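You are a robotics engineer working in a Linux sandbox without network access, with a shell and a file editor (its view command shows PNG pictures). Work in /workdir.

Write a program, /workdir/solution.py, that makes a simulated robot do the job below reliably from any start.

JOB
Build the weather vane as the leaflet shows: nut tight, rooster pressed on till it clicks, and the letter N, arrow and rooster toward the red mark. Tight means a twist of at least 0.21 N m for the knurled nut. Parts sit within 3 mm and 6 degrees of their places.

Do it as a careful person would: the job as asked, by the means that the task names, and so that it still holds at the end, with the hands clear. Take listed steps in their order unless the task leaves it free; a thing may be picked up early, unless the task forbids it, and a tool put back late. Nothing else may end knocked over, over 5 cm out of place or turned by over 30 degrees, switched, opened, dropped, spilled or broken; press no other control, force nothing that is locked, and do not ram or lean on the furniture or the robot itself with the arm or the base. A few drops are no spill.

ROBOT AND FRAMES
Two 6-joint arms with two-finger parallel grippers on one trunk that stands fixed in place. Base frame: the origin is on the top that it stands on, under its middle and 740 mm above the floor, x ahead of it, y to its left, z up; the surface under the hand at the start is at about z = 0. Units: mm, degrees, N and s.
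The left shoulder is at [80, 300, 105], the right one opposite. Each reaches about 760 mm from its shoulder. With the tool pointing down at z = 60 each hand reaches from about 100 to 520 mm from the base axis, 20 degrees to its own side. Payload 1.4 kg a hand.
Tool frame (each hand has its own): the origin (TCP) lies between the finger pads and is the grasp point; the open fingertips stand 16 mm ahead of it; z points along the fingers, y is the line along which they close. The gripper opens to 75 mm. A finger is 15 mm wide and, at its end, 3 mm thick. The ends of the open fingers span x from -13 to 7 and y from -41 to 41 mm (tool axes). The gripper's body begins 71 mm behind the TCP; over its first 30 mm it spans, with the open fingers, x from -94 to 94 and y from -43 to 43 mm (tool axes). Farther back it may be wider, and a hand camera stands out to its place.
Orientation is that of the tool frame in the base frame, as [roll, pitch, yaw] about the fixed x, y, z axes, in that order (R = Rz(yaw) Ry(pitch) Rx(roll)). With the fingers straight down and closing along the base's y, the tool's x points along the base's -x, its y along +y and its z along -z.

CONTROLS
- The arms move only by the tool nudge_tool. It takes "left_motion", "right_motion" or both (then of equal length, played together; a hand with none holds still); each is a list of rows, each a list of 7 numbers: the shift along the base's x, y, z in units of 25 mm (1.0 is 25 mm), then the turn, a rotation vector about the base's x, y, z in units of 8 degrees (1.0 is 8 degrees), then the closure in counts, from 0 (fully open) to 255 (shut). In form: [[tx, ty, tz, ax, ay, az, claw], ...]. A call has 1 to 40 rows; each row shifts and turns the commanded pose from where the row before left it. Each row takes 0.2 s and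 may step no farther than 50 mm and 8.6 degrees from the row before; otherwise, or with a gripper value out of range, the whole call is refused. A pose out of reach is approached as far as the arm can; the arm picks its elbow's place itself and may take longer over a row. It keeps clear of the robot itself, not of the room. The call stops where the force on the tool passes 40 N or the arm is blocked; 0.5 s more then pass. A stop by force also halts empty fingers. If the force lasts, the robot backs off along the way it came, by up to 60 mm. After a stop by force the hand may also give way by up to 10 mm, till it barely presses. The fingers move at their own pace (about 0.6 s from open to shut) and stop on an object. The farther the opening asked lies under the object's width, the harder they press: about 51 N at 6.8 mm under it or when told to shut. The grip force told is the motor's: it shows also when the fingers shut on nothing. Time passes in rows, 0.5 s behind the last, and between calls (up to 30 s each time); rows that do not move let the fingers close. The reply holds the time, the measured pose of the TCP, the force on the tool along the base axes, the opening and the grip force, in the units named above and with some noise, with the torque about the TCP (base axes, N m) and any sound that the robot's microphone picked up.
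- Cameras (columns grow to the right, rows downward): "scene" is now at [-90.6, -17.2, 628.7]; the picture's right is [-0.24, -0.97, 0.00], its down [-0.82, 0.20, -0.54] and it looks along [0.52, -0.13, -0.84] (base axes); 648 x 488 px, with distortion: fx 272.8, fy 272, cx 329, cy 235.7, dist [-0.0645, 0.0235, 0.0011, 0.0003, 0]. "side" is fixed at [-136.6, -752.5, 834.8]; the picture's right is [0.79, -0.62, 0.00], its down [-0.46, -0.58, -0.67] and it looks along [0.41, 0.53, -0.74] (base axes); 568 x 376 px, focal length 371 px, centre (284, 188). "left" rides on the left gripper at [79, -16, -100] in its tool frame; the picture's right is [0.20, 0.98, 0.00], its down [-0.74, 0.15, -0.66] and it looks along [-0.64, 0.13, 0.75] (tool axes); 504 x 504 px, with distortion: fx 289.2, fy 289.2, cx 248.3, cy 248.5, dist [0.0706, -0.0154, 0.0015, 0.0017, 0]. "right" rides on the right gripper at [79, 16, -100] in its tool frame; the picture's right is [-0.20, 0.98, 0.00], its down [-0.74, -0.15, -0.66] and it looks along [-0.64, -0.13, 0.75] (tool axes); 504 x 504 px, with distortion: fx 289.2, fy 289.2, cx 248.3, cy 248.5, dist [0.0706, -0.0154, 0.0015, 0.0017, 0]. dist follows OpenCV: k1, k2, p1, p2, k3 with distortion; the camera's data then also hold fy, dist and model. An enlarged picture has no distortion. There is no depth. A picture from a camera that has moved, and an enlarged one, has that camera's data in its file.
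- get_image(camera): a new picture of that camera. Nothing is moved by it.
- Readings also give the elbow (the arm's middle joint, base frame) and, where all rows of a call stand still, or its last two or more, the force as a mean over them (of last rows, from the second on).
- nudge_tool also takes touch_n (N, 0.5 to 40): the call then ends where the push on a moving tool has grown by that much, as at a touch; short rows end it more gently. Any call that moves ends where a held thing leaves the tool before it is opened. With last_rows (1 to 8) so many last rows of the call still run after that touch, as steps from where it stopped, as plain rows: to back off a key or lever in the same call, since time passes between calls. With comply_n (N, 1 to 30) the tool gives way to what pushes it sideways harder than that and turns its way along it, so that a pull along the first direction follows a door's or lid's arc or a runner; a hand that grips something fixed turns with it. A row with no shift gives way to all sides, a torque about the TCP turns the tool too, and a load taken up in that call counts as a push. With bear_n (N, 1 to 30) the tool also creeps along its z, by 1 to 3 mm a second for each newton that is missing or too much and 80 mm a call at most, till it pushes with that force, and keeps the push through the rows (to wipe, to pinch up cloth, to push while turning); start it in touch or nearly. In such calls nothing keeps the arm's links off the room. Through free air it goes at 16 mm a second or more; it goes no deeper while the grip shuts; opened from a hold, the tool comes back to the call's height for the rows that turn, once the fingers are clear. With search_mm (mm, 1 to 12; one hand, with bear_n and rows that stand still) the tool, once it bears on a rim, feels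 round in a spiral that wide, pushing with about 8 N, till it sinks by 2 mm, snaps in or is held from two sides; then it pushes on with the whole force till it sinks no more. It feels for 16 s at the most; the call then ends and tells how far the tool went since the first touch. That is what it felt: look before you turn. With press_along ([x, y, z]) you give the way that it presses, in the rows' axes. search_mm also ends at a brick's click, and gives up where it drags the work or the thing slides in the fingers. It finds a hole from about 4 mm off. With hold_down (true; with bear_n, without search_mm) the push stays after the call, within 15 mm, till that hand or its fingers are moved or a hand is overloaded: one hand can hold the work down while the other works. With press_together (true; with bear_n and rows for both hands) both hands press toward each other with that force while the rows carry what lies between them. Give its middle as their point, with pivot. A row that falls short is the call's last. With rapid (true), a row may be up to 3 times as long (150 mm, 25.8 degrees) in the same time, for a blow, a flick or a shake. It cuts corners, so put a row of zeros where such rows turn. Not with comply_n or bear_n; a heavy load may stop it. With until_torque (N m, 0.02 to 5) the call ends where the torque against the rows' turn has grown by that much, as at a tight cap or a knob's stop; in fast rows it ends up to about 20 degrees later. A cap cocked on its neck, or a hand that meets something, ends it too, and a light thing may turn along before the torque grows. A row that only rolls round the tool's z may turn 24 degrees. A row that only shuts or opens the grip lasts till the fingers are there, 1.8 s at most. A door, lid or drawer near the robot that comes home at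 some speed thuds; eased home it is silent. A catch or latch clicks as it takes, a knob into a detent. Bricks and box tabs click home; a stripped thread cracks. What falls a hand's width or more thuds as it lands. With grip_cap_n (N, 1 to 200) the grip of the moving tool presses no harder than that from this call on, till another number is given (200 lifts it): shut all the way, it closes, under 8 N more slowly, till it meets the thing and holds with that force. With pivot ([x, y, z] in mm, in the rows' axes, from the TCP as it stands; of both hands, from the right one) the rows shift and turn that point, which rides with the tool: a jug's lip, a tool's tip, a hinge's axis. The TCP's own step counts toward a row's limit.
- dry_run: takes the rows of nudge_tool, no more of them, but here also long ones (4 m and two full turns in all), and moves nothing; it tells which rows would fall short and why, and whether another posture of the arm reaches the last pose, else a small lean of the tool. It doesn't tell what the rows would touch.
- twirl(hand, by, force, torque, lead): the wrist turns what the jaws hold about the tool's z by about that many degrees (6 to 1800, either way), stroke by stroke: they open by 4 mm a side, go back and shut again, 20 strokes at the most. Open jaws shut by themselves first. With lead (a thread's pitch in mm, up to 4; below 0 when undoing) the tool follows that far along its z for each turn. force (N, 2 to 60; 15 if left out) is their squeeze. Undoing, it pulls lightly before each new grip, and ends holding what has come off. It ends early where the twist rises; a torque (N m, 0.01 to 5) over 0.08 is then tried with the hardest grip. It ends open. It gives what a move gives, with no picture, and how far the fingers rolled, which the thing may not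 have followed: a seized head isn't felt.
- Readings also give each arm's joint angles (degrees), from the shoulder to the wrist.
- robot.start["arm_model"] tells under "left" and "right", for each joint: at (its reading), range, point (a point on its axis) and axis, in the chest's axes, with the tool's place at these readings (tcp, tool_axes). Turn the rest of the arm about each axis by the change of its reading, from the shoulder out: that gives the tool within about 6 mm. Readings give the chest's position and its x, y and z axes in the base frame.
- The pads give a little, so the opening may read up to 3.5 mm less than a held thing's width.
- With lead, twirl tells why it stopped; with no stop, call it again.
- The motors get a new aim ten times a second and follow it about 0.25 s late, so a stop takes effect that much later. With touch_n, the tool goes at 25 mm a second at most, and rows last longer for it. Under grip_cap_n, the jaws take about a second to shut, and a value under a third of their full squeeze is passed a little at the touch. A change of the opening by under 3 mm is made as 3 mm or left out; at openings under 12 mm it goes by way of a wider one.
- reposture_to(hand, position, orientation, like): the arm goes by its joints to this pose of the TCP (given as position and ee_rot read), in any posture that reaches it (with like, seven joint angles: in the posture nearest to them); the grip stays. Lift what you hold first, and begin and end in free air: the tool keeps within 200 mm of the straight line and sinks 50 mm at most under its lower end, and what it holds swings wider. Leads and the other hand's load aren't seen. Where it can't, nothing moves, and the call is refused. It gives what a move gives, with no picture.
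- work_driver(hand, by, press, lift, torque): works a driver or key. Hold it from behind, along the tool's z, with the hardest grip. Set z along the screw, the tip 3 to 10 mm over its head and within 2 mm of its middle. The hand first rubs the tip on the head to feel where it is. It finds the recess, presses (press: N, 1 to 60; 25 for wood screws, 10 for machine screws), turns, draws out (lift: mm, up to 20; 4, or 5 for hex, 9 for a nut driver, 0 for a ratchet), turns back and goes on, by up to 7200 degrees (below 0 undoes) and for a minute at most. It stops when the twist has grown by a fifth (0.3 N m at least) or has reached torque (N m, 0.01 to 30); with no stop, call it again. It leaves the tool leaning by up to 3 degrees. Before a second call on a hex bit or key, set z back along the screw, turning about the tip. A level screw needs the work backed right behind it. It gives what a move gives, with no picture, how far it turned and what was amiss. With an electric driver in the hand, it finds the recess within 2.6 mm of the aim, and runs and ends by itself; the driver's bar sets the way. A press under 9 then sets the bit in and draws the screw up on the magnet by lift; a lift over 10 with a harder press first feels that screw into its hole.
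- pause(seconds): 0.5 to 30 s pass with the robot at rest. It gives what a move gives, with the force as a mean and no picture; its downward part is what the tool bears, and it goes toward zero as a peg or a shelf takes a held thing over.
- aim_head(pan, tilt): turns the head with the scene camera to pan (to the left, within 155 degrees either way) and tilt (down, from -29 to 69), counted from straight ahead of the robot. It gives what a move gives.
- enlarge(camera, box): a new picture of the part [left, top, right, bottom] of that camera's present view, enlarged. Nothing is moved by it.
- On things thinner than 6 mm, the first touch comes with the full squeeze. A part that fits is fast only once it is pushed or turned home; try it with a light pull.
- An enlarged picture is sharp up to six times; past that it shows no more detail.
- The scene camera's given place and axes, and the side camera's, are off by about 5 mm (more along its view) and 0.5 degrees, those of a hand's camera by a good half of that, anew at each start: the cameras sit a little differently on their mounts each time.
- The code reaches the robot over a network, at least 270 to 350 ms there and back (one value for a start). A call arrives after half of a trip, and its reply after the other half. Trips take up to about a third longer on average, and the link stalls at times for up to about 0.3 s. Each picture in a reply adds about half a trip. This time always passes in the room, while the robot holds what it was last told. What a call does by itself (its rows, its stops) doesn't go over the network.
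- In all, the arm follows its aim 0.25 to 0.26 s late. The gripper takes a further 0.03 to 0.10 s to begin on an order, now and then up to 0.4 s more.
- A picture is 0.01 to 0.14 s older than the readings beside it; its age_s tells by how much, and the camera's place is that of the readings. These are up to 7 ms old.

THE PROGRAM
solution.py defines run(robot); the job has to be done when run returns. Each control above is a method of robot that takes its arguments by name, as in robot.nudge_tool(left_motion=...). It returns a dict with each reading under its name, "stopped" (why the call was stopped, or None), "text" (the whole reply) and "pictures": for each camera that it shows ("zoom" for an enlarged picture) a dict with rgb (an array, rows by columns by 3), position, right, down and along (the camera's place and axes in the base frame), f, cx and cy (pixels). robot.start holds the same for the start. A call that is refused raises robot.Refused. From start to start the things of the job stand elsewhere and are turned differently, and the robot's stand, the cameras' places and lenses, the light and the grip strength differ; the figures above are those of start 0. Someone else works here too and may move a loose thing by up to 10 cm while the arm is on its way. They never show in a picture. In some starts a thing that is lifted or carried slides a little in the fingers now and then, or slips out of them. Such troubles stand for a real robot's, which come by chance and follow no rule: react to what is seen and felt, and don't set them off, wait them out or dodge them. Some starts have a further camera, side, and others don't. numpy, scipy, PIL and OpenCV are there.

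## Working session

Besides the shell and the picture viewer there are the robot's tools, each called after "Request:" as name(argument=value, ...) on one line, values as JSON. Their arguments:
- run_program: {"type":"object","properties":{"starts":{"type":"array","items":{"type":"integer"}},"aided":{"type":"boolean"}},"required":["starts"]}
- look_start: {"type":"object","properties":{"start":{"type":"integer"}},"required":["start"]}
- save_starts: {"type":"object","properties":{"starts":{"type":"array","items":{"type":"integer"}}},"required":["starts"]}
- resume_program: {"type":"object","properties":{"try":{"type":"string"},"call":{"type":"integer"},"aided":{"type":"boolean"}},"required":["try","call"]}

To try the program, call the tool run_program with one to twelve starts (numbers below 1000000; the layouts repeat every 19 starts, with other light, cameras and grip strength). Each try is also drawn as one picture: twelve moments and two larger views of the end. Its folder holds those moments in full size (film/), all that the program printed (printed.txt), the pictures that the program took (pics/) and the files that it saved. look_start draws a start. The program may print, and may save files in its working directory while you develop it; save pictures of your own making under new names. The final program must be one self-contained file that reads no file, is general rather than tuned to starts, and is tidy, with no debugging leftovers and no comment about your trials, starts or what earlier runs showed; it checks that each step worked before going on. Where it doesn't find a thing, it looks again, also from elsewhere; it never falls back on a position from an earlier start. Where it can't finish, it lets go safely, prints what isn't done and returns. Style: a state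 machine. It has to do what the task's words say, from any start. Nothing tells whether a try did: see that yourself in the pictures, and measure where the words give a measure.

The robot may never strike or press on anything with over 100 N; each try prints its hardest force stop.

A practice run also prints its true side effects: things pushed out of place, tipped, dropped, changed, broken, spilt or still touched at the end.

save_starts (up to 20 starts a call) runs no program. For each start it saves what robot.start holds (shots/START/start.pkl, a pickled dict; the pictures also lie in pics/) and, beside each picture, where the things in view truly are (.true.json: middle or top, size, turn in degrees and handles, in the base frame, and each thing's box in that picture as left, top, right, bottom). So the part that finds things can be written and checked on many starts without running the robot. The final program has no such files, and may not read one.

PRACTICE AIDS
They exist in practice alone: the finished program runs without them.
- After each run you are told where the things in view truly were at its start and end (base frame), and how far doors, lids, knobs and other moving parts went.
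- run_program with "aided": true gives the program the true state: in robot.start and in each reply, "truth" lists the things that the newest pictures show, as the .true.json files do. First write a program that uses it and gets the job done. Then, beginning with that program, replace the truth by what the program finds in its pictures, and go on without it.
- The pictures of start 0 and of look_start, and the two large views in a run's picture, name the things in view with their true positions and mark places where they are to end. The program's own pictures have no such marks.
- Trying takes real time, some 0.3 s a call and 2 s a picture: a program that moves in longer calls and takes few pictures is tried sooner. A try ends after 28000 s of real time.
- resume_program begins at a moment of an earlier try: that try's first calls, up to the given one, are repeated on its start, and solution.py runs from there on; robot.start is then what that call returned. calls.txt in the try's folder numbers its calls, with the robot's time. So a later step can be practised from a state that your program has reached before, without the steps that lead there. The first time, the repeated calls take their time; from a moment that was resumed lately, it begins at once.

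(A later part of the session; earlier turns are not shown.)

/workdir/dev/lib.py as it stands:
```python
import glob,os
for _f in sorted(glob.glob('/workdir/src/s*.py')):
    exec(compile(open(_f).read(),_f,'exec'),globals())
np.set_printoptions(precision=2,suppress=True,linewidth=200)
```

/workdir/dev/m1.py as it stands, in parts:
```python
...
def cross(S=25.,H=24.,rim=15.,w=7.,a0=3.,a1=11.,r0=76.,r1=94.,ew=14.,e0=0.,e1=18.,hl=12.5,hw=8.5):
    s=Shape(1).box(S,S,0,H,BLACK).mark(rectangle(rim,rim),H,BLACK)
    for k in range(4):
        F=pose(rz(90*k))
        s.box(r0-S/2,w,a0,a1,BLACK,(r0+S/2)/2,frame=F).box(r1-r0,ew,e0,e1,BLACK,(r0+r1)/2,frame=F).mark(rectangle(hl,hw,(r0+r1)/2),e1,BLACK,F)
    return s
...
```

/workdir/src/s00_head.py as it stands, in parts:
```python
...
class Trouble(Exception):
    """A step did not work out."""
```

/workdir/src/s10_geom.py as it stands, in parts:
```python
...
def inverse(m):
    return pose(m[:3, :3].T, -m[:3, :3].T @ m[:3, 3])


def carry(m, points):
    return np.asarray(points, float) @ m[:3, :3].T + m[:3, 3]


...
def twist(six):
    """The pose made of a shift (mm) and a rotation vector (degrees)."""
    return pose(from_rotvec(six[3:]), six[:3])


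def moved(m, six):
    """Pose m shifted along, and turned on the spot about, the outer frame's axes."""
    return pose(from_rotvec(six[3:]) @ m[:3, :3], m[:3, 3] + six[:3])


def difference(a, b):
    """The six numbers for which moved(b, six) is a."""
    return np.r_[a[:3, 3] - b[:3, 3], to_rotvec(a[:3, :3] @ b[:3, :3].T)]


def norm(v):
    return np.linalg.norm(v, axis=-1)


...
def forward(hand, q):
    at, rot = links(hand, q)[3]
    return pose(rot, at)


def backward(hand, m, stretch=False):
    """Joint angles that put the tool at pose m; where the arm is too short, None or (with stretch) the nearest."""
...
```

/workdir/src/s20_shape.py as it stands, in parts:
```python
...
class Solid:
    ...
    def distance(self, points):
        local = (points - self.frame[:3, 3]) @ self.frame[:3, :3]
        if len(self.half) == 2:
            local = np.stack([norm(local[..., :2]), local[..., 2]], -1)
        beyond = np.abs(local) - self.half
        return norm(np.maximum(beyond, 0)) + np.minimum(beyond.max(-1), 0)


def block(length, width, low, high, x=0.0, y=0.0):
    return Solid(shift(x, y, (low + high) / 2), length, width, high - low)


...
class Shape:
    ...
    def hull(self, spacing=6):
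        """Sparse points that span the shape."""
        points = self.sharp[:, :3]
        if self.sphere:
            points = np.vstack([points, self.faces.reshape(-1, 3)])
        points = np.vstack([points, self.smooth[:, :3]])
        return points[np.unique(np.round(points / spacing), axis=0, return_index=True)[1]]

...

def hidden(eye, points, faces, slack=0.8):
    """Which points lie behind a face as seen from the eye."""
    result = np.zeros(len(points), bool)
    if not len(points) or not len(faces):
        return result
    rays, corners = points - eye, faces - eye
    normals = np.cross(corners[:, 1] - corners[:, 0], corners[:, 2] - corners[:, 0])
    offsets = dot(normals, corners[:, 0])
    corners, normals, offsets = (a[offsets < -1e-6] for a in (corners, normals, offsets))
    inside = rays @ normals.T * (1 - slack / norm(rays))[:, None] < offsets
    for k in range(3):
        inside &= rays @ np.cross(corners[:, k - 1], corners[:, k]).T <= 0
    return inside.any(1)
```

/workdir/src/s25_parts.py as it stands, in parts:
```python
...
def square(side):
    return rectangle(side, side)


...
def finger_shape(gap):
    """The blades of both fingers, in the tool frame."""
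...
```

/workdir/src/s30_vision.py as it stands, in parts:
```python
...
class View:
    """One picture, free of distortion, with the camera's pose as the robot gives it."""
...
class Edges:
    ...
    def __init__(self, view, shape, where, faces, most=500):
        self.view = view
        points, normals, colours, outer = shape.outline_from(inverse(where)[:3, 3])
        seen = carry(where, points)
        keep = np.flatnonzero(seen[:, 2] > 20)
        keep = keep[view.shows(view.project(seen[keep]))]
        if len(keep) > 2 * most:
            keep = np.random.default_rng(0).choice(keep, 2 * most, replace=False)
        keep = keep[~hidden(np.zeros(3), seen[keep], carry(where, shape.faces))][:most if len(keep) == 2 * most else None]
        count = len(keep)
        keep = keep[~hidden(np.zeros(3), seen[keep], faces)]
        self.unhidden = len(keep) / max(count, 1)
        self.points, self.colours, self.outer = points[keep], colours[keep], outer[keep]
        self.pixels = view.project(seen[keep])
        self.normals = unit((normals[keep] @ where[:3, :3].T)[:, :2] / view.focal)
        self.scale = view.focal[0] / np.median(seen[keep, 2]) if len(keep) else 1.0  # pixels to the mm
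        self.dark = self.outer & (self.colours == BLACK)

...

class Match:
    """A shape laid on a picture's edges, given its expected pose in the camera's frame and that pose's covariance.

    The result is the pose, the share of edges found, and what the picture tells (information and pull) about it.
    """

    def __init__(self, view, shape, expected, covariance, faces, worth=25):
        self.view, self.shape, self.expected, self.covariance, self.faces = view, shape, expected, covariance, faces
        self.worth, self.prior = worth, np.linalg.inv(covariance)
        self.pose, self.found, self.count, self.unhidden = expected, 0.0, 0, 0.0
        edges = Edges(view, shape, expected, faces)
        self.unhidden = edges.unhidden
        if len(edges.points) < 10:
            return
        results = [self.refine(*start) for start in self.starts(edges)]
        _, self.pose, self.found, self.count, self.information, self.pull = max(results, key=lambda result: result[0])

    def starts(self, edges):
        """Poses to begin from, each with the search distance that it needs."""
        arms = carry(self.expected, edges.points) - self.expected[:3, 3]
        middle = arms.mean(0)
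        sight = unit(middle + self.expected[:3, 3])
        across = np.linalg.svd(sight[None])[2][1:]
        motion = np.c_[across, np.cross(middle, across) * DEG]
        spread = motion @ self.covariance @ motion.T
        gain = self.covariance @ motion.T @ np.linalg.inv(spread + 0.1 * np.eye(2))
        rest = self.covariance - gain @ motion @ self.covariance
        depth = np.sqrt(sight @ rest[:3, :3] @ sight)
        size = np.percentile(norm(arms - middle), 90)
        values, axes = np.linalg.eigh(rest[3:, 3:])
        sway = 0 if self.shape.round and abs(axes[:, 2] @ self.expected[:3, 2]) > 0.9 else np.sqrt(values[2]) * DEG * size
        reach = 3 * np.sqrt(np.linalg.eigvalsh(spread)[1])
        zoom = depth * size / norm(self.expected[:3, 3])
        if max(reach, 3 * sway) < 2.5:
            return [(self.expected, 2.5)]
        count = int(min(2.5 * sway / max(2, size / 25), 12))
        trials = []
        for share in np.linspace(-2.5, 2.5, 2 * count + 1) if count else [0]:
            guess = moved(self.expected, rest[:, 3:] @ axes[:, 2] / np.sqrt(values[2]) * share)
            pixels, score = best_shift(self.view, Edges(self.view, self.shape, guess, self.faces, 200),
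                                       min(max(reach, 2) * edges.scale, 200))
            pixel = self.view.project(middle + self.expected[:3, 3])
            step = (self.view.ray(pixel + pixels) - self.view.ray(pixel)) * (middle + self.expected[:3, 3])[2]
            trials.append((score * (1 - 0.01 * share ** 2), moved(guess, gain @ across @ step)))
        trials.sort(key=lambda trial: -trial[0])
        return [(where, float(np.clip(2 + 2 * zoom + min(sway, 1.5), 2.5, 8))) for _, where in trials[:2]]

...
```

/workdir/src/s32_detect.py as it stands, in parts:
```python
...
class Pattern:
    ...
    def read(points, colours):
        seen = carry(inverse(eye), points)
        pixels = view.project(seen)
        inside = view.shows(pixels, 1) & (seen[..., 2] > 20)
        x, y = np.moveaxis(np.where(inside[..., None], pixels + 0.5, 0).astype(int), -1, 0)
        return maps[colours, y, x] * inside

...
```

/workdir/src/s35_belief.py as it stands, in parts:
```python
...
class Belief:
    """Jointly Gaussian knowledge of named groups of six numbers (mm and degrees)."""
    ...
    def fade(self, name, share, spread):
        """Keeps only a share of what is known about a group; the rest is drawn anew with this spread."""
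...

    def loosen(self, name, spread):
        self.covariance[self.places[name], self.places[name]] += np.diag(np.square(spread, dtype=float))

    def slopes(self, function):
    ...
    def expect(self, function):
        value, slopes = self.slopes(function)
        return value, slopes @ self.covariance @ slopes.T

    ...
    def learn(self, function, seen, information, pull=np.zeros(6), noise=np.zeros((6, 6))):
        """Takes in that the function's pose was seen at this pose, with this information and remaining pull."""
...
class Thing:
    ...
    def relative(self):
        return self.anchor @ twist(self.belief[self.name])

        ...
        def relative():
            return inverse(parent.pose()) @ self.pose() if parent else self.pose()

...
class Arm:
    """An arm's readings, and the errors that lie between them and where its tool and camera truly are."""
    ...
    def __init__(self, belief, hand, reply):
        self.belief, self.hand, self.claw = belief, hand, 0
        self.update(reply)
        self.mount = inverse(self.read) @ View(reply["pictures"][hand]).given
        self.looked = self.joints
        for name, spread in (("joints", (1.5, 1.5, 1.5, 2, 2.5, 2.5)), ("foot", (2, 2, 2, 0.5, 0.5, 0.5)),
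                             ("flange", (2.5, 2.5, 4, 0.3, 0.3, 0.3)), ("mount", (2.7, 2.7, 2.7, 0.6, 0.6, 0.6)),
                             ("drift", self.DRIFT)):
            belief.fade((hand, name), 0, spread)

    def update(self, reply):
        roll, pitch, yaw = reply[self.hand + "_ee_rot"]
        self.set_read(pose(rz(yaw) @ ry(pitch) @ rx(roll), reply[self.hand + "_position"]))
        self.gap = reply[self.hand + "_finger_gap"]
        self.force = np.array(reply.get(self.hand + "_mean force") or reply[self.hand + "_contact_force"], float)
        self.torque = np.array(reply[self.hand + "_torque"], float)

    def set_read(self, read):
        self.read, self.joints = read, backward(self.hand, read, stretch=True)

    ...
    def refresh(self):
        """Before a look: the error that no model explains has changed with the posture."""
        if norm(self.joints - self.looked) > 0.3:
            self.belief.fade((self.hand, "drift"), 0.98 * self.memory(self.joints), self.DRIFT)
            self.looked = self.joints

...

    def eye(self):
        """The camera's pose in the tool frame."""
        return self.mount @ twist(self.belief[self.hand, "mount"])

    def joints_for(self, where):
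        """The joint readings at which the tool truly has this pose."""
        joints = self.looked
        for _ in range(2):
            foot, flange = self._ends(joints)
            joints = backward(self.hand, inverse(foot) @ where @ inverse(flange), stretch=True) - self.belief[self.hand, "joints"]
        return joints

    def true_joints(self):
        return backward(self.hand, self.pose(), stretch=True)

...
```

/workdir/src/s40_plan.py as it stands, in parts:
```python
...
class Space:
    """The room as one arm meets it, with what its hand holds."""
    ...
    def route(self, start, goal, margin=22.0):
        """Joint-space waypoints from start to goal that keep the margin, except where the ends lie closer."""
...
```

```bash
cd /workdir && ls runs/002_start7/pics runs/003_start7/pics runs/004_start7/pics | grep -v json | tr '\n' ' '; cat runs/002_start7/calls.txt | cut -c1-150 | head -30; cat mont.py; cat dev/dv.py dev/f2.py
```

```text
runs/002_start7/pics: 000_left.png 000_right.png 000_scene.png 000_side.png 001_zoom.png 002_zoom.png 003_zoom.png 004_zoom.png 005_zoom.png 006_zoom.png 007_zoom.png 008_zoom.png 009_zoom.png 010_zoom.png 012_zoom.png  runs/003_start7/pics: 000_left.png 000_right.png 000_scene.png 000_side.png  runs/004_start7/pics: 000_left.png 000_right.png 000_scene.png 000_side.png 003_right.png 004_zoom.png 005_zoom.png 007_zoom.png 008_zoom.png 010_scene.png 012_zoom.png 015_zoom.png 017_zoom.png 020_zoom.png 1 0.2 s enlarge
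2 0.8 s enlarge
3 1.3 s enlarge
4 1.8 s enlarge
5 2.3 s enlarge
6 2.9 s enlarge
7 3.4 s enlarge
8 4.0 s enlarge
9 4.6 s enlarge
10 5.1 s enlarge
11 5.7 s enlarge
import sys,cv2,numpy as np,glob,os
def mont(files,out,cols=3,w=None,label=True):
    ims=[]
    for f in files:
        im=cv2.imread(f) if isinstance(f,str) else f.copy()
        if w: im=cv2.resize(im,(w,int(im.shape[0]*w/im.shape[1])),interpolation=cv2.INTER_AREA)
        if label and isinstance(f,str): cv2.putText(im,os.path.basename(f)[:-4],(4,16),0,0.5,(0,0,255),1,cv2.LINE_AA)
        ims.append(im)
    H=max(i.shape[0] for i in ims);W=max(i.shape[1] for i in ims)
    rows=(len(ims)+cols-1)//cols
    M=np.zeros((rows*H,cols*W,3),np.uint8)
    for k,im in enumerate(ims):
        r,c=divmod(k,cols);M[r*H:r*H+im.shape[0],c*W:c*W+im.shape[1]]=im
    cv2.imwrite(out,M)
if __name__=='__main__':
    mont(sys.argv[4:],sys.argv[1],int(sys.argv[2]),int(sys.argv[3]) or None)
from devrob import *
from oldfit import fit,edges_of,best_shift_old
sys_path=None
import sys;sys.path.insert(0,'/workdir')
from mont import mont
def draw(view,things,others=[],scale=1,gamma=0.7,crop=None,col=(0,255,0),most=3000):
    im=(255*(view.rgb[...,::-1]/255.)**gamma).astype(np.uint8)
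    im=cv2.resize(im,None,fx=scale,fy=scale,interpolation=cv2.INTER_CUBIC)
    es=edges_of(view,list(things),list(others),most) if things else []
    for e in es:
        for u in e.pixels:
            u=(u+0.5)*scale-0.5;cv2.circle(im,(int(u[0]*16),int(u[1]*16)),8,col,-1,cv2.LINE_AA,4)
    if crop and es:
        P=np.vstack([e.pixels for e in es])*scale
        if len(P):
            a=np.maximum(P.min(0)-crop,0).astype(int);b=(P.max(0)+crop).astype(int);im=im[a[1]:b[1],a[0]:b[0]]
    return im
def fitto(im,w,h=None):
    h=h or w;s=min(w/im.shape[1],h/im.shape[0]);return cv2.resize(im,None,fx=s,fy=s,interpolation=cv2.INTER_AREA if s<1 else cv2.INTER_CUBIC)
def readpose(st,h):
    a=st[h+'_ee_rot'];return pose(rz(a[2])@ry(a[1])@rx(a[0]),st[h+'_position'])
def info(*s): return np.diag(1/np.array(s,float)**2)
def finger0(gap,s):
    F=Shape()
    F.prism([(7,16),(-10,16),(-60,-48),(-94,-62),(-94,-70),(12,-70)],0,4,BLACK,pose(rx(90),(0,s*gap/2+(4 if s>0 else 0),0)))
    F.prism([(s*gap/2,16),(s*(gap/2+3),16),(s*(gap/2+8),-7),(s*(gap/2+25),-48),(s*(gap/2+25),-70),(s*gap/2,-70)],0,11,BLACK,pose(np.array([[0,0,1],[1,0,0],[0,1,0.]])))
    F.box(104,90,-100,-64,BLACK,-41)
    return F
def dimfit(make,p,obs,free,reach=1.5,rounds=3,prior=(50,50,50,50,50,50),verbose=True):
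    """Joint fit of dimensions p (dict) and per-picture poses. obs: list of [view, where, others]."""
    p=dict(p)
    for it in range(rounds):
        sh=make(**p);A=np.eye(len(free))*0.05;b=np.zeros(len(free))
        alt=[]
        for k in free:
            q=dict(p);q[k]+=0.01;alt.append(make(**q))
        sup=[]
        for o in obs:
            view,where,others=o[:3];pr=o[3] if len(o)>3 else prior
            x,_,es=fit(lambda x:[(view,[(sh,moved(where,x))],others)],np.zeros(6),np.zeros(6),info(*pr),(reach,))
            o[1]=where=moved(where,x);sup.append(es[0].found)
            if es[0].found<0.4: continue
            e=edges_of(view,[(sh,where)],others,1500)[0];e.search(max(3,reach*e.scale))
            miss,w,J=e.pull(where,max(1.2,0.35*e.scale));eye=inverse(where)[:3,3]
            from scipy.spatial import cKDTree
            P0=sh.outline_from(eye)[0];cols=[]
            for s2 in alt:
                P1=s2.outline_from(eye)[0];dd,ii=cKDTree(P1).query(e.points);dP=(P1[ii]-e.points)*(dd<0.05)[:,None]/0.01
                cols.append(dot(J[:,:3],dP@where[:3,:3].T))
            K=np.array(cols).T;w=w/np.hypot(0.4,0.12*e.scale)**2*25/w.sum()
            H=J.T@(J*w[:,None])+info(*pr);X=J.T@(K*w[:,None]);S=np.linalg.solve(H,X)
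            A+=K.T@(K*w[:,None])-X.T@S;b+=K.T@(w*miss)-S.T@(J.T@(w*miss))
        dx=np.linalg.solve(A,b)*1.3
        for k,v in zip(free,dx): p[k]+=float(np.clip(v,-1.5,1.5))
    if verbose: print({k:(round(p[k],2),round(float(s),2)) for k,s in zip(free,np.sqrt(np.diag(np.linalg.inv(A))))},'support',np.round(np.percentile(sup,[0,25,50,100]),2))
    return p
_slopes0=View.slopes;_recent=[]
def _slopes(self,blur):
    if self in _recent: _recent.remove(self)
    _recent.append(self)
    while len(_recent)>10: _recent.pop(0)._slopes={}
    return _slopes0(self,blur)
View.slopes=_slopes
from m1 import *
def fing(gap=75.,zt=16.,n0=7.,n1=9.,n2=11.,f0=-8.,f1=-21.,f2=-52.,t0=3.,t1=7.,t2=24.,z1=-7.,z2=-46.,o0=6.,o1=7.,o2=9.):
    s=Shape(1.5)
    for k in (1,-1):
        secs=[]
        for z,n,f,t,o in ((z2,n2,f2,t2,o2),(z1,n1,f1,t1,o1),(zt,n0,f0,t0,o0)):
            P=np.array([(f,0),(n,0),(o,t),(f+1,t)])+(0,gap/2)
            secs.append(((P*(1,k))[::k],z))
        s.loft(secs,BLACK)
    keep=(s.sharp[:,2]>z2+1)
    s.sharp=s.sharp[keep]
    return s
if __name__=='__main__':
    obs=[];nom=[]
    p=dflt(fing);sh=fing()
    for s in range(19):
        st=pickle.load(open(f'../shots/{s}/start.pkl','rb'))
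        for h in HANDS:
            v=View(st['pictures'][h]);W=inverse(v.given)@readpose(st,h);nom.append(W)
            sft,sc=best_shift(v,edges_of(v,[(sh,W)],[]),20)
            obs.append([v,moved(W,np.r_[sft/v.focal*W[2,3],0,0,0,0]),[]])
    for it in range(8):
        sh=fing(**p);X=[]
        for o,W in zip(obs,nom):
            x0=difference(inverse(o[1]),inverse(W))
            x,_,e=fit(lambda x:[(o[0],[(sh,inverse(moved(inverse(W),x)))],[])],x0,np.zeros(6),info(2.5,2.5,2.5,.8,.8,.8),(3,1.5),60)
            o[1]=inverse(moved(inverse(W),x));X.append(np.r_[x,e[0].found])
        X=np.array(X);print('R',X[::2].mean(0),X[::2].std(0));print('L',X[1::2].mean(0),X[1::2].std(0))
        # pin poses (minus the mean error) and fit the dimensions
        m=X[:,:6].mean(0)*[1,0,1,0,1,0]
        for o,W,x in zip(obs,nom,X): o[1]=inverse(moved(inverse(W),x[:6]-m))
        p=dimfit(fing,p,obs,[k for k in p if k not in('gap','z2')],reach=2,rounds=2,prior=(.05,.05,.05,.02,.02,.02),verbose=it in(3,7))
    print(X[:10])
    mont([draw(o[0],[(fing(**p),o[1])],[],3,gamma=0.6,crop=30) for o in obs[:2]+obs[10:12]],'../v/a.png',2)
```

```bash
cd /workdir && python3 mont.py v/a.png 3 504 runs/004_start7/pics/004_zoom.png runs/004_start7/pics/005_zoom.png runs/004_start7/pics/007_zoom.png runs/004_start7/pics/008_zoom.png runs/004_start7/pics/012_zoom.png runs/004_start7/pics/015_zoom.png
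```

```text
(no output)
```

View /workdir/v/a.png

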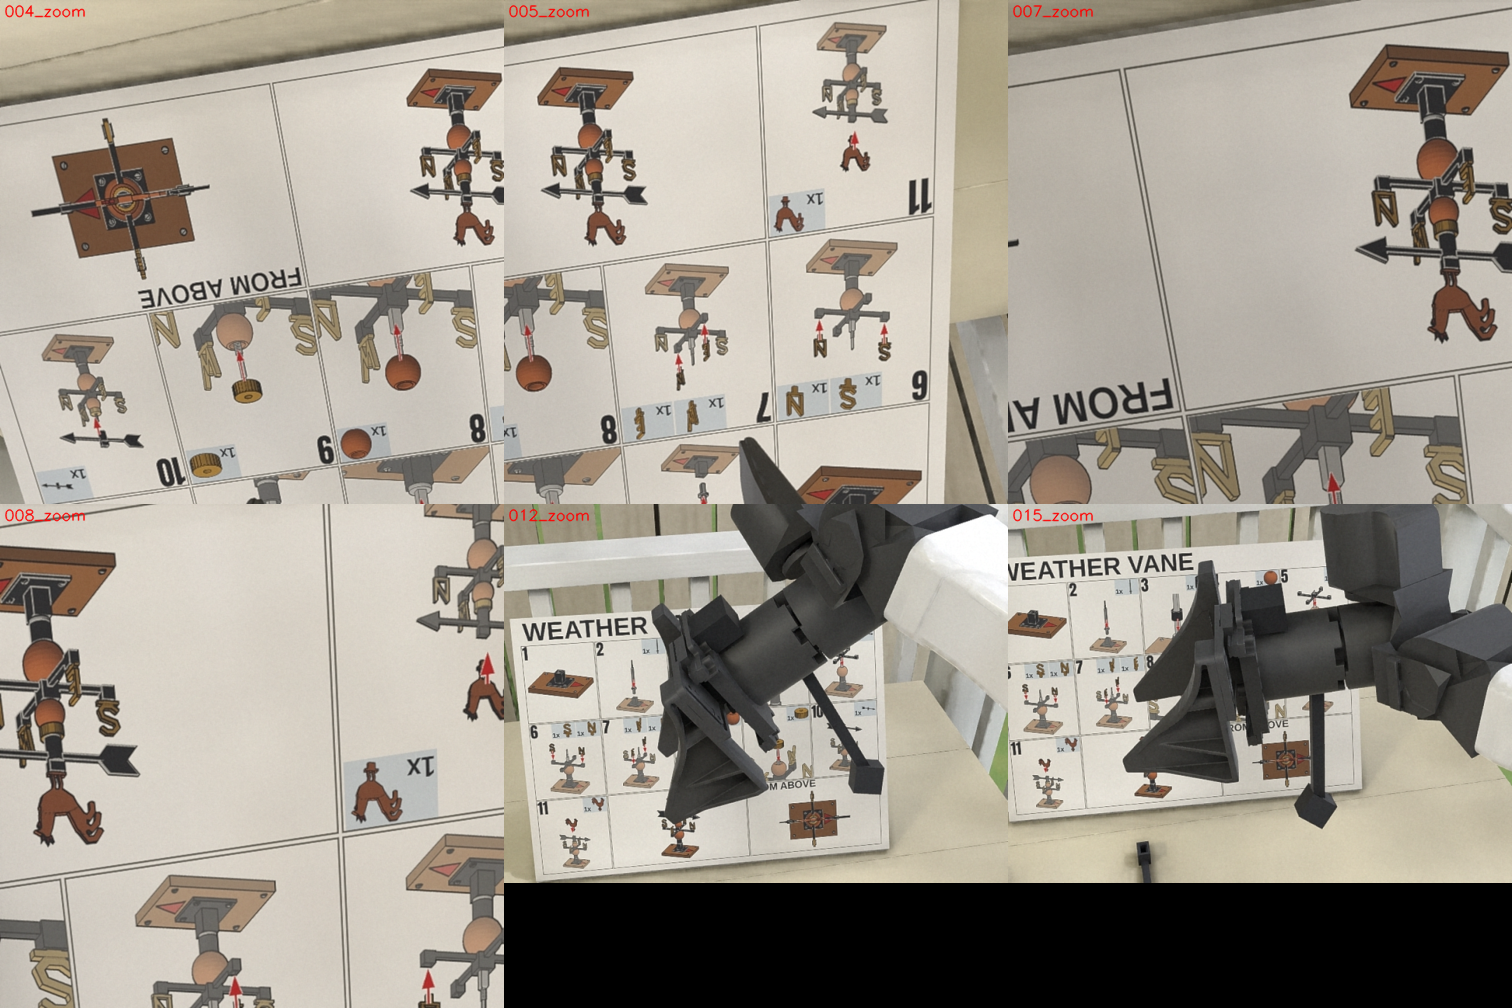

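```bash
cd /workdir && python3 - <<'E'
import re
p='src/s20_shape.py';s=open(p).read()
s=s[:s.index('def hidden(')]+'''def hidden(points, faces, slack=0.8):
    """Which points lie behind a face; both are given in a camera's frame."""
    if not len(points) or not len(faces):
        return np.zeros(len(points), bool)
    spots = points[:, :2] / points[:, 2:]
    beside = ((faces[..., :2] < spots.min(0) * faces[..., 2:]).all(1) | (faces[..., :2] > spots.max(0) * faces[..., 2:]).all(1))
    faces = faces[~beside.any(1) & (faces[..., 2].min(1) < points[:, 2].max())]
    normals = np.cross(faces[:, 1] - faces[:, 0], faces[:, 2] - faces[:, 0])
    offsets = dot(normals, faces[:, 0])
    faces, normals, offsets = (a[offsets < -1e-6] for a in (faces, normals, offsets))
    inside = points @ normals.T * (1 - slack / norm(points))[:, None] < offsets
    for k in range(3):
        inside &= points @ np.cross(faces[:, k - 1], faces[:, k]).T <= 0
    return inside.any(1)


'''
open(p,'w').write(s)
p='src/s30_vision.py';s=open(p).read()
s=s.replace("hidden(np.zeros(3), seen[keep]","hidden(seen[keep]")
open(p,'w').write(s)
p='dev/oldfit.py';s=open(p).read()
print([l for l in s.split('\n') if 'hidden' in l])
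p='src/s35_belief.py';s=open(p).read()
s=s.replace('''    def loosen(self, name, spread):
        self.covariance[self.places[name], self.places[name]] += np.diag(np.square(spread, dtype=float))
''','''    def loosen(self, name, spread, axes=np.eye(3)):
        """Adds this spread, along and about the given axes, to a group."""
        root = np.kron(np.eye(2), axes) * spread
        self.covariance[self.places[name], self.places[name]] += root @ root.T
''')
s=s.replace('''        self.mount = inverse(self.read) @ View(reply["pictures"][hand]).given
''','')
s=s.replace('''                             ("flange", (2.5, 2.5, 4, 0.3, 0.3, 0.3)), ("mount", (2.7, 2.7, 2.7, 0.6, 0.6, 0.6)),
                             ("drift", self.DRIFT)):''','''                             ("flange", (2.5, 2.5, 4, 0.3, 0.3, 0.3)), ("drift", self.DRIFT)):''')
s=s.replace('''    def eye(self):
        """The camera's pose in the tool frame."""
        return self.mount @ twist(self.belief[self.hand, "mount"])

''','')
s=s.replace('''        self.belief, self.hand, self.claw = belief, hand, 0
''','''        self.belief, self.hand, self.claw, self.load = belief, hand, 0, None
''')
s=s.rstrip('\n')+'''


class Camera:
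    """The scene camera, or one that rides on an arm."""

    def __init__(self, belief, name, picture, arm=None):
        self.belief, self.name, self.arm = belief, name, arm
        view = View(picture)
        self.mount = inverse(arm.read) @ view.given if arm else view.given
        self.size, self.distortion = view.size, np.array(picture.get("dist", np.zeros(5)), float)
        self.matrix = np.r_[np.c_[np.diag(view.focal), view.centre], [(0, 0, 1)]]
        belief.fade((name, "mount"), 0, (2.7, 2.7, 2.7, 0.6, 0.6, 0.6) if arm else (5, 5, 7, 0.5, 0.5, 0.5))

    def seat(self):
        return self.mount @ twist(self.belief[self.name, "mount"])

    def pose(self):
        return self.arm.pose() @ self.seat() if self.arm else self.seat()

    def pixels(self, points):
        """Where points appear in the full, distorted picture."""
        seen = carry(inverse(self.pose()), points)
        rays = np.c_[np.clip(seen[:, :2] / np.maximum(seen[:, 2:], 1), -1.5, 1.5), np.ones(len(seen))]
        return cv2.projectPoints(rays, np.zeros(3), np.zeros(3), self.matrix, self.distortion)[0][:, 0]

    def box(self, points, margin):
        """The part of the picture that holds these points with a margin (mm) around them."""
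        pixels = np.clip(self.pixels(points), 0, self.size)
        low, high = pixels.min(0), pixels.max(0)
        spare = 2 * margin * self.matrix[0, 0] / norm(np.mean(points, 0) - self.pose()[:3, 3])
        size = np.clip(((high - low + spare) / self.size).max(), 1 / 6, 1) * self.size
        corner = np.clip((low + high - size) / 2, 0, self.size - size)
        return [float(value) for value in (*corner, *(corner + size))]


'''
open(p,'w').write(s)
E
cat > src/s50_rig.py <<'E'
# ---------------------------------------------------------------- moving and looking

STILL = np.zeros(6)
LOW_THINGS = block(2400, 2400, 0, 40)  # travel stays above whatever may lie unseen on the table


def claw_for(gap):
    return int(np.clip(round(255 * (1 - gap / 75)), 0, 255))


def eased(poses, mm, degrees):
    """Poses along a densely given path, one to a row, beginning and ending slowly."""
    steps = np.array([difference(b, a) for a, b in zip(poses, poses[1:])])
    along = np.r_[0, np.cumsum(np.maximum(norm(steps[:, :3]) / mm, norm(steps[:, 3:]) / degrees) + 1e-9)]
    count = 1
    while (speeds := np.minimum(np.minimum(np.arange(count) + 1, count - np.arange(count)) / 3, 1)).sum() < along[-1]:
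        count += 1
    places = np.interp(np.cumsum(speeds) / speeds.sum() * along[-1], along, np.arange(len(poses)))
    return [moved(poses[k], steps[k] * (place - k)) for place, k in zip(places, np.minimum(places.astype(int), len(steps) - 1))]


class Rig:
    """The robot together with all that is believed about it and about the things around it."""

    def __init__(self, robot):
        self.robot, self.belief, self.things = robot, Belief(), {}
        self.arms = {hand: Arm(self.belief, hand, robot.start) for hand in HANDS}
        self.cameras = {name: Camera(self.belief, name, robot.start["pictures"][name], self.arms.get(name))
                        for name in ("scene", *HANDS)}

    def other(self, arm):
        return self.arms[HANDS[arm.hand == "right"]]

    def note(self, reply):
        for arm in self.arms.values():
            arm.update(reply)
        return reply

    # Moves. Poses are true poses of the tool unless they are called readings.

    def send(self, arm, steps, claws=None, **options):
        """Plays steps (mm and degrees) as rows; the reply of the last call is returned."""
        rows = [[float(value) for value in (*step[:3] / 25, *step[3:] / 8, claw)]
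                for step, claw in zip(steps, claws or itertools.repeat(arm.claw))]
        for first in range(0, len(rows), 40):
            reply = self.note(self.robot.nudge_tool(**{arm.hand + "_motion": rows[first:first + 40]}, **options))
            if reply["stopped"]:
                break
        return reply

    def play(self, arm, readings, **options):
        reply = self.send(arm, [difference(b, a) for a, b in zip([arm.read] + readings, readings)], **options)
        if reply["stopped"] and not options:
            raise Trouble(f"the {arm.hand} arm was stopped: {reply['stopped']}")
        return reply

    def glide(self, arm, *poses, mm=15, **options):
        """Straight from pose to pose."""
        return self.play(arm, eased([arm.read] + [arm.reading_for(where) for where in poses], mm, 5), **options)

    def settle(self, arm, where, mm=0.6, tries=4):
        """Corrects for sag and friction until the tool rests at the pose."""
        for _ in range(tries):
            off = difference(arm.reading_for(where), arm.read)
            if norm(off[:3]) < mm and norm(off[3:]) < mm:
                break
            self.glide(arm, where)

    def space(self, arm, gap=None, without=(), extra=(), loaded=False):
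        """The room for this arm: every known thing but those named and those that are held."""
        held = [other.load for other in self.arms.values()]
        solids = [solid for thing in self.things.values() if thing not in held and thing not in without for solid in thing.solids()]
        load = np.zeros((0, 4))
        if loaded and arm.load:
            points = carry(arm.load.relative(), arm.load.shape.hull(10))
            load = np.c_[points, np.full(len(points), 3)]
        return Space(arm.hand, arm.gap if gap is None else gap, solids + list(extra), self.other(arm).true_joints(), load)

    def travel(self, arm, where):
        """Takes the tool to a pose on a way that keeps clear of everything."""
        gap = max(arm.gap, 75 * (1 - arm.claw / 255))
        way = self.space(arm, gap, extra=[LOW_THINGS], loaded=True).route(arm.true_joints(), backward(arm.hand, where, True))
        if way is None:
            raise Trouble(f"no clear way for the {arm.hand} arm")
        corners = [arm.joints] + [arm.joints_for(forward(arm.hand, joints)) for joints in way[:-1]] + [arm.joints_for(where)]
        readings = []
        for a, b in zip(corners, corners[1:]):
            dense = [forward(arm.hand, joints) for joints in np.linspace(a, b, int(np.abs(b - a).max() / 3) + 2)]
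            readings += eased(dense, *((30, 6) if arm.load else (42, 8)))
        self.play(arm, readings)

    def grip(self, arm, gap, **options):
        arm.claw = claw_for(gap)
        return self.send(arm, [STILL], **options)

    # Looks.

    def picture(self, camera, points=None, margin=10):
        """A new picture, enlarged around the points if there are any."""
        if points is None:
            view = View(self.robot.get_image(camera=camera.name)["pictures"][camera.name])
        else:
            view = View(self.robot.enlarge(camera=camera.name, box=camera.box(points, margin))["pictures"]["zoom"])
        if camera.arm:
            camera.arm.set_read(view.given @ inverse(camera.mount))
        else:
            camera.mount = view.given
        for arm in self.arms.values():
            if arm is camera.arm or arm.load:
                arm.refresh()
        return view

    def faces(self, without=None):
        """All that can hide a thing from a camera."""
        return np.vstack([arm.faces() for arm in self.arms.values()]
                         + [carry(thing.pose(), thing.shape.faces) for thing in self.things.values()
                            if thing is not without and thing.name not in ("can", "leaflet")])

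    def match(self, camera, view, thing, doubt=STILL):
        """Lays a thing on a picture, allowing that it has moved by the doubt (mm and degrees, in its parent's axes)."""
        expected, covariance = self.belief.expect(lambda: inverse(camera.pose()) @ thing.pose())
        eye = inverse(camera.pose())
        root = np.kron(np.eye(2), (eye @ thing.parent.pose() if thing.parent else eye)[:3, :3]) * doubt
        match = Match(view, thing.shape, expected, covariance + model_noise(expected) + root @ root.T, carry(eye, self.faces(thing)))
        match.surprise = match.distance(covariance + model_noise(expected))
        return match

    def observe(self, camera, view, thing, doubt=STILL, least=0.55):
        """Learns a thing's pose from a picture; tells whether it was seen."""
        match = self.match(camera, view, thing, doubt)
        if match.found < least or match.count < 25:
            return False
        if match.surprise > 4:
            self.belief.loosen(thing.name, doubt, thing.anchor[:3, :3].T)
        self.belief.learn(lambda: inverse(camera.pose()) @ thing.pose(), match.pose, match.information, match.pull,
                          model_noise(match.pose))
        return True

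    def calibrate_camera(self, arm):
        """Finds how a hand's camera sits on its mount from the fingers in its picture."""
        camera, fingers = self.cameras[arm.hand], finger_shape(arm.gap)
        view = self.picture(camera, carry(arm.pose(), fingers.hull()), 12)
        match = Match(view, fingers, *self.belief.expect(lambda: inverse(camera.seat())), np.zeros((0, 3, 3)))
        if match.found > 0.5:
            self.belief.learn(lambda: inverse(camera.seat()), match.pose, match.information, match.pull,
                              np.diag(np.square([0.2, 0.6, 0.8, 0.5, 0.5, 0.3])))
        return match.found > 0.5


E
python3 - <<'E'
p='/workdir/src/s35_belief.py';s=open(p).read()
s=s.replace('''    def true_joints(self):''','''    def reading_for(self, where):
        return forward(self.hand, self.joints_for(where))

    def true_joints(self):''')
open(p,'w').write(s)
p='/workdir/src/s30_vision.py';s=open(p).read()
s=s.replace('''class Match:''','''def model_noise(where):
    """Covariance of the errors that remain when a shape fits a picture, for its pose in the camera's frame."""
    noise = np.diag(np.square([0.12, 0.12, 0.12, 0.15, 0.15, 0.15]))
    noise[:3, :3] += np.outer(where[:3, 3], where[:3, 3]) * 0.004 ** 2
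    return noise


class Match:''')
s=s.replace('''        self.pose, self.found, self.count, self.unhidden = expected, 0.0, 0, 0.0
''','''        self.pose, self.found, self.count = expected, 0.0, 0
        self.information, self.pull = np.zeros((6, 6)), np.zeros(6)
''')
s=s.replace('''    def starts(self, edges):''','''    def distance(self, covariance):
        """By how many standard deviations what was seen differs from the expected pose, were this its covariance."""
        drive = self.pull + self.information @ difference(self.pose, self.expected)
        step = np.linalg.solve(self.information + np.linalg.inv(covariance), drive)
        free = np.linalg.solve(self.information + self.prior, drive)
        return float(np.sqrt(max(drive @ (free - step) + free @ self.prior @ free, 0)))

    def starts(self, edges):''')
open(p,'w').write(s)
E
cat dev/oldfit.py | head -30
```

```text
['    """Edges for each (shape, pose) of things, which hide one another and are hidden by the others."""']
from lib import *
def edges_of(view, things, others, most=500):
    """Edges for each (shape, pose) of things, which hide one another and are hidden by the others."""
    faces = np.vstack([carry(where, shape.faces) for shape, where in things + others])
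    return [Edges(view, shape, where, faces, most) for shape, where in things]


def best_shift_old(view, edges, reach):
    """The shift in pixels, up to reach, that lays the edges best on those of the picture, and its score."""
    pixels, normals = (np.vstack([getattr(e, name) for e in edges]) for name in ("pixels", "normals"))
    if len(pixels) < 10:
        return np.zeros(2), 0.0
    stride = int(np.clip(reach / 15, 1, 4))
    gx, gy = (slope[::stride, ::stride] for slope in view.slopes(1.0 if stride == 1 else 0.75 * stride))
    span = int(reach / stride) + 1
    bins = np.round(np.arctan2(normals[:, 1], normals[:, 0]) / DEG / 15).astype(int) % 12
    score = np.zeros((2 * span + 1, 2 * span + 1), np.float32)
    for k in np.unique(bins):
        nx, ny = np.float32(np.cos(k * 15 * DEG)), np.float32(np.sin(k * 15 * DEG))
        response = np.maximum(norm(gx * nx + gy * ny) - 1.5 * norm(gx * ny - gy * nx), 0)
        response = np.pad(response / (response + 0.06), span + 1)
        for x, y in np.round(pixels[bins == k] / stride).astype(int) + 1:
            score += response[y:y + 2 * span + 1, x:x + 2 * span + 1]
    y, x = np.unravel_index(score.argmax(), score.shape)
    return (np.array([x, y]) - span) * float(stride), float(score.max()) / len(pixels)


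def fit(layout, start, mean, information, reaches=(4.0, 1.5), worth=25):
    """Adjusts parameters until the shapes' edges lie on the pictures' edges.
```

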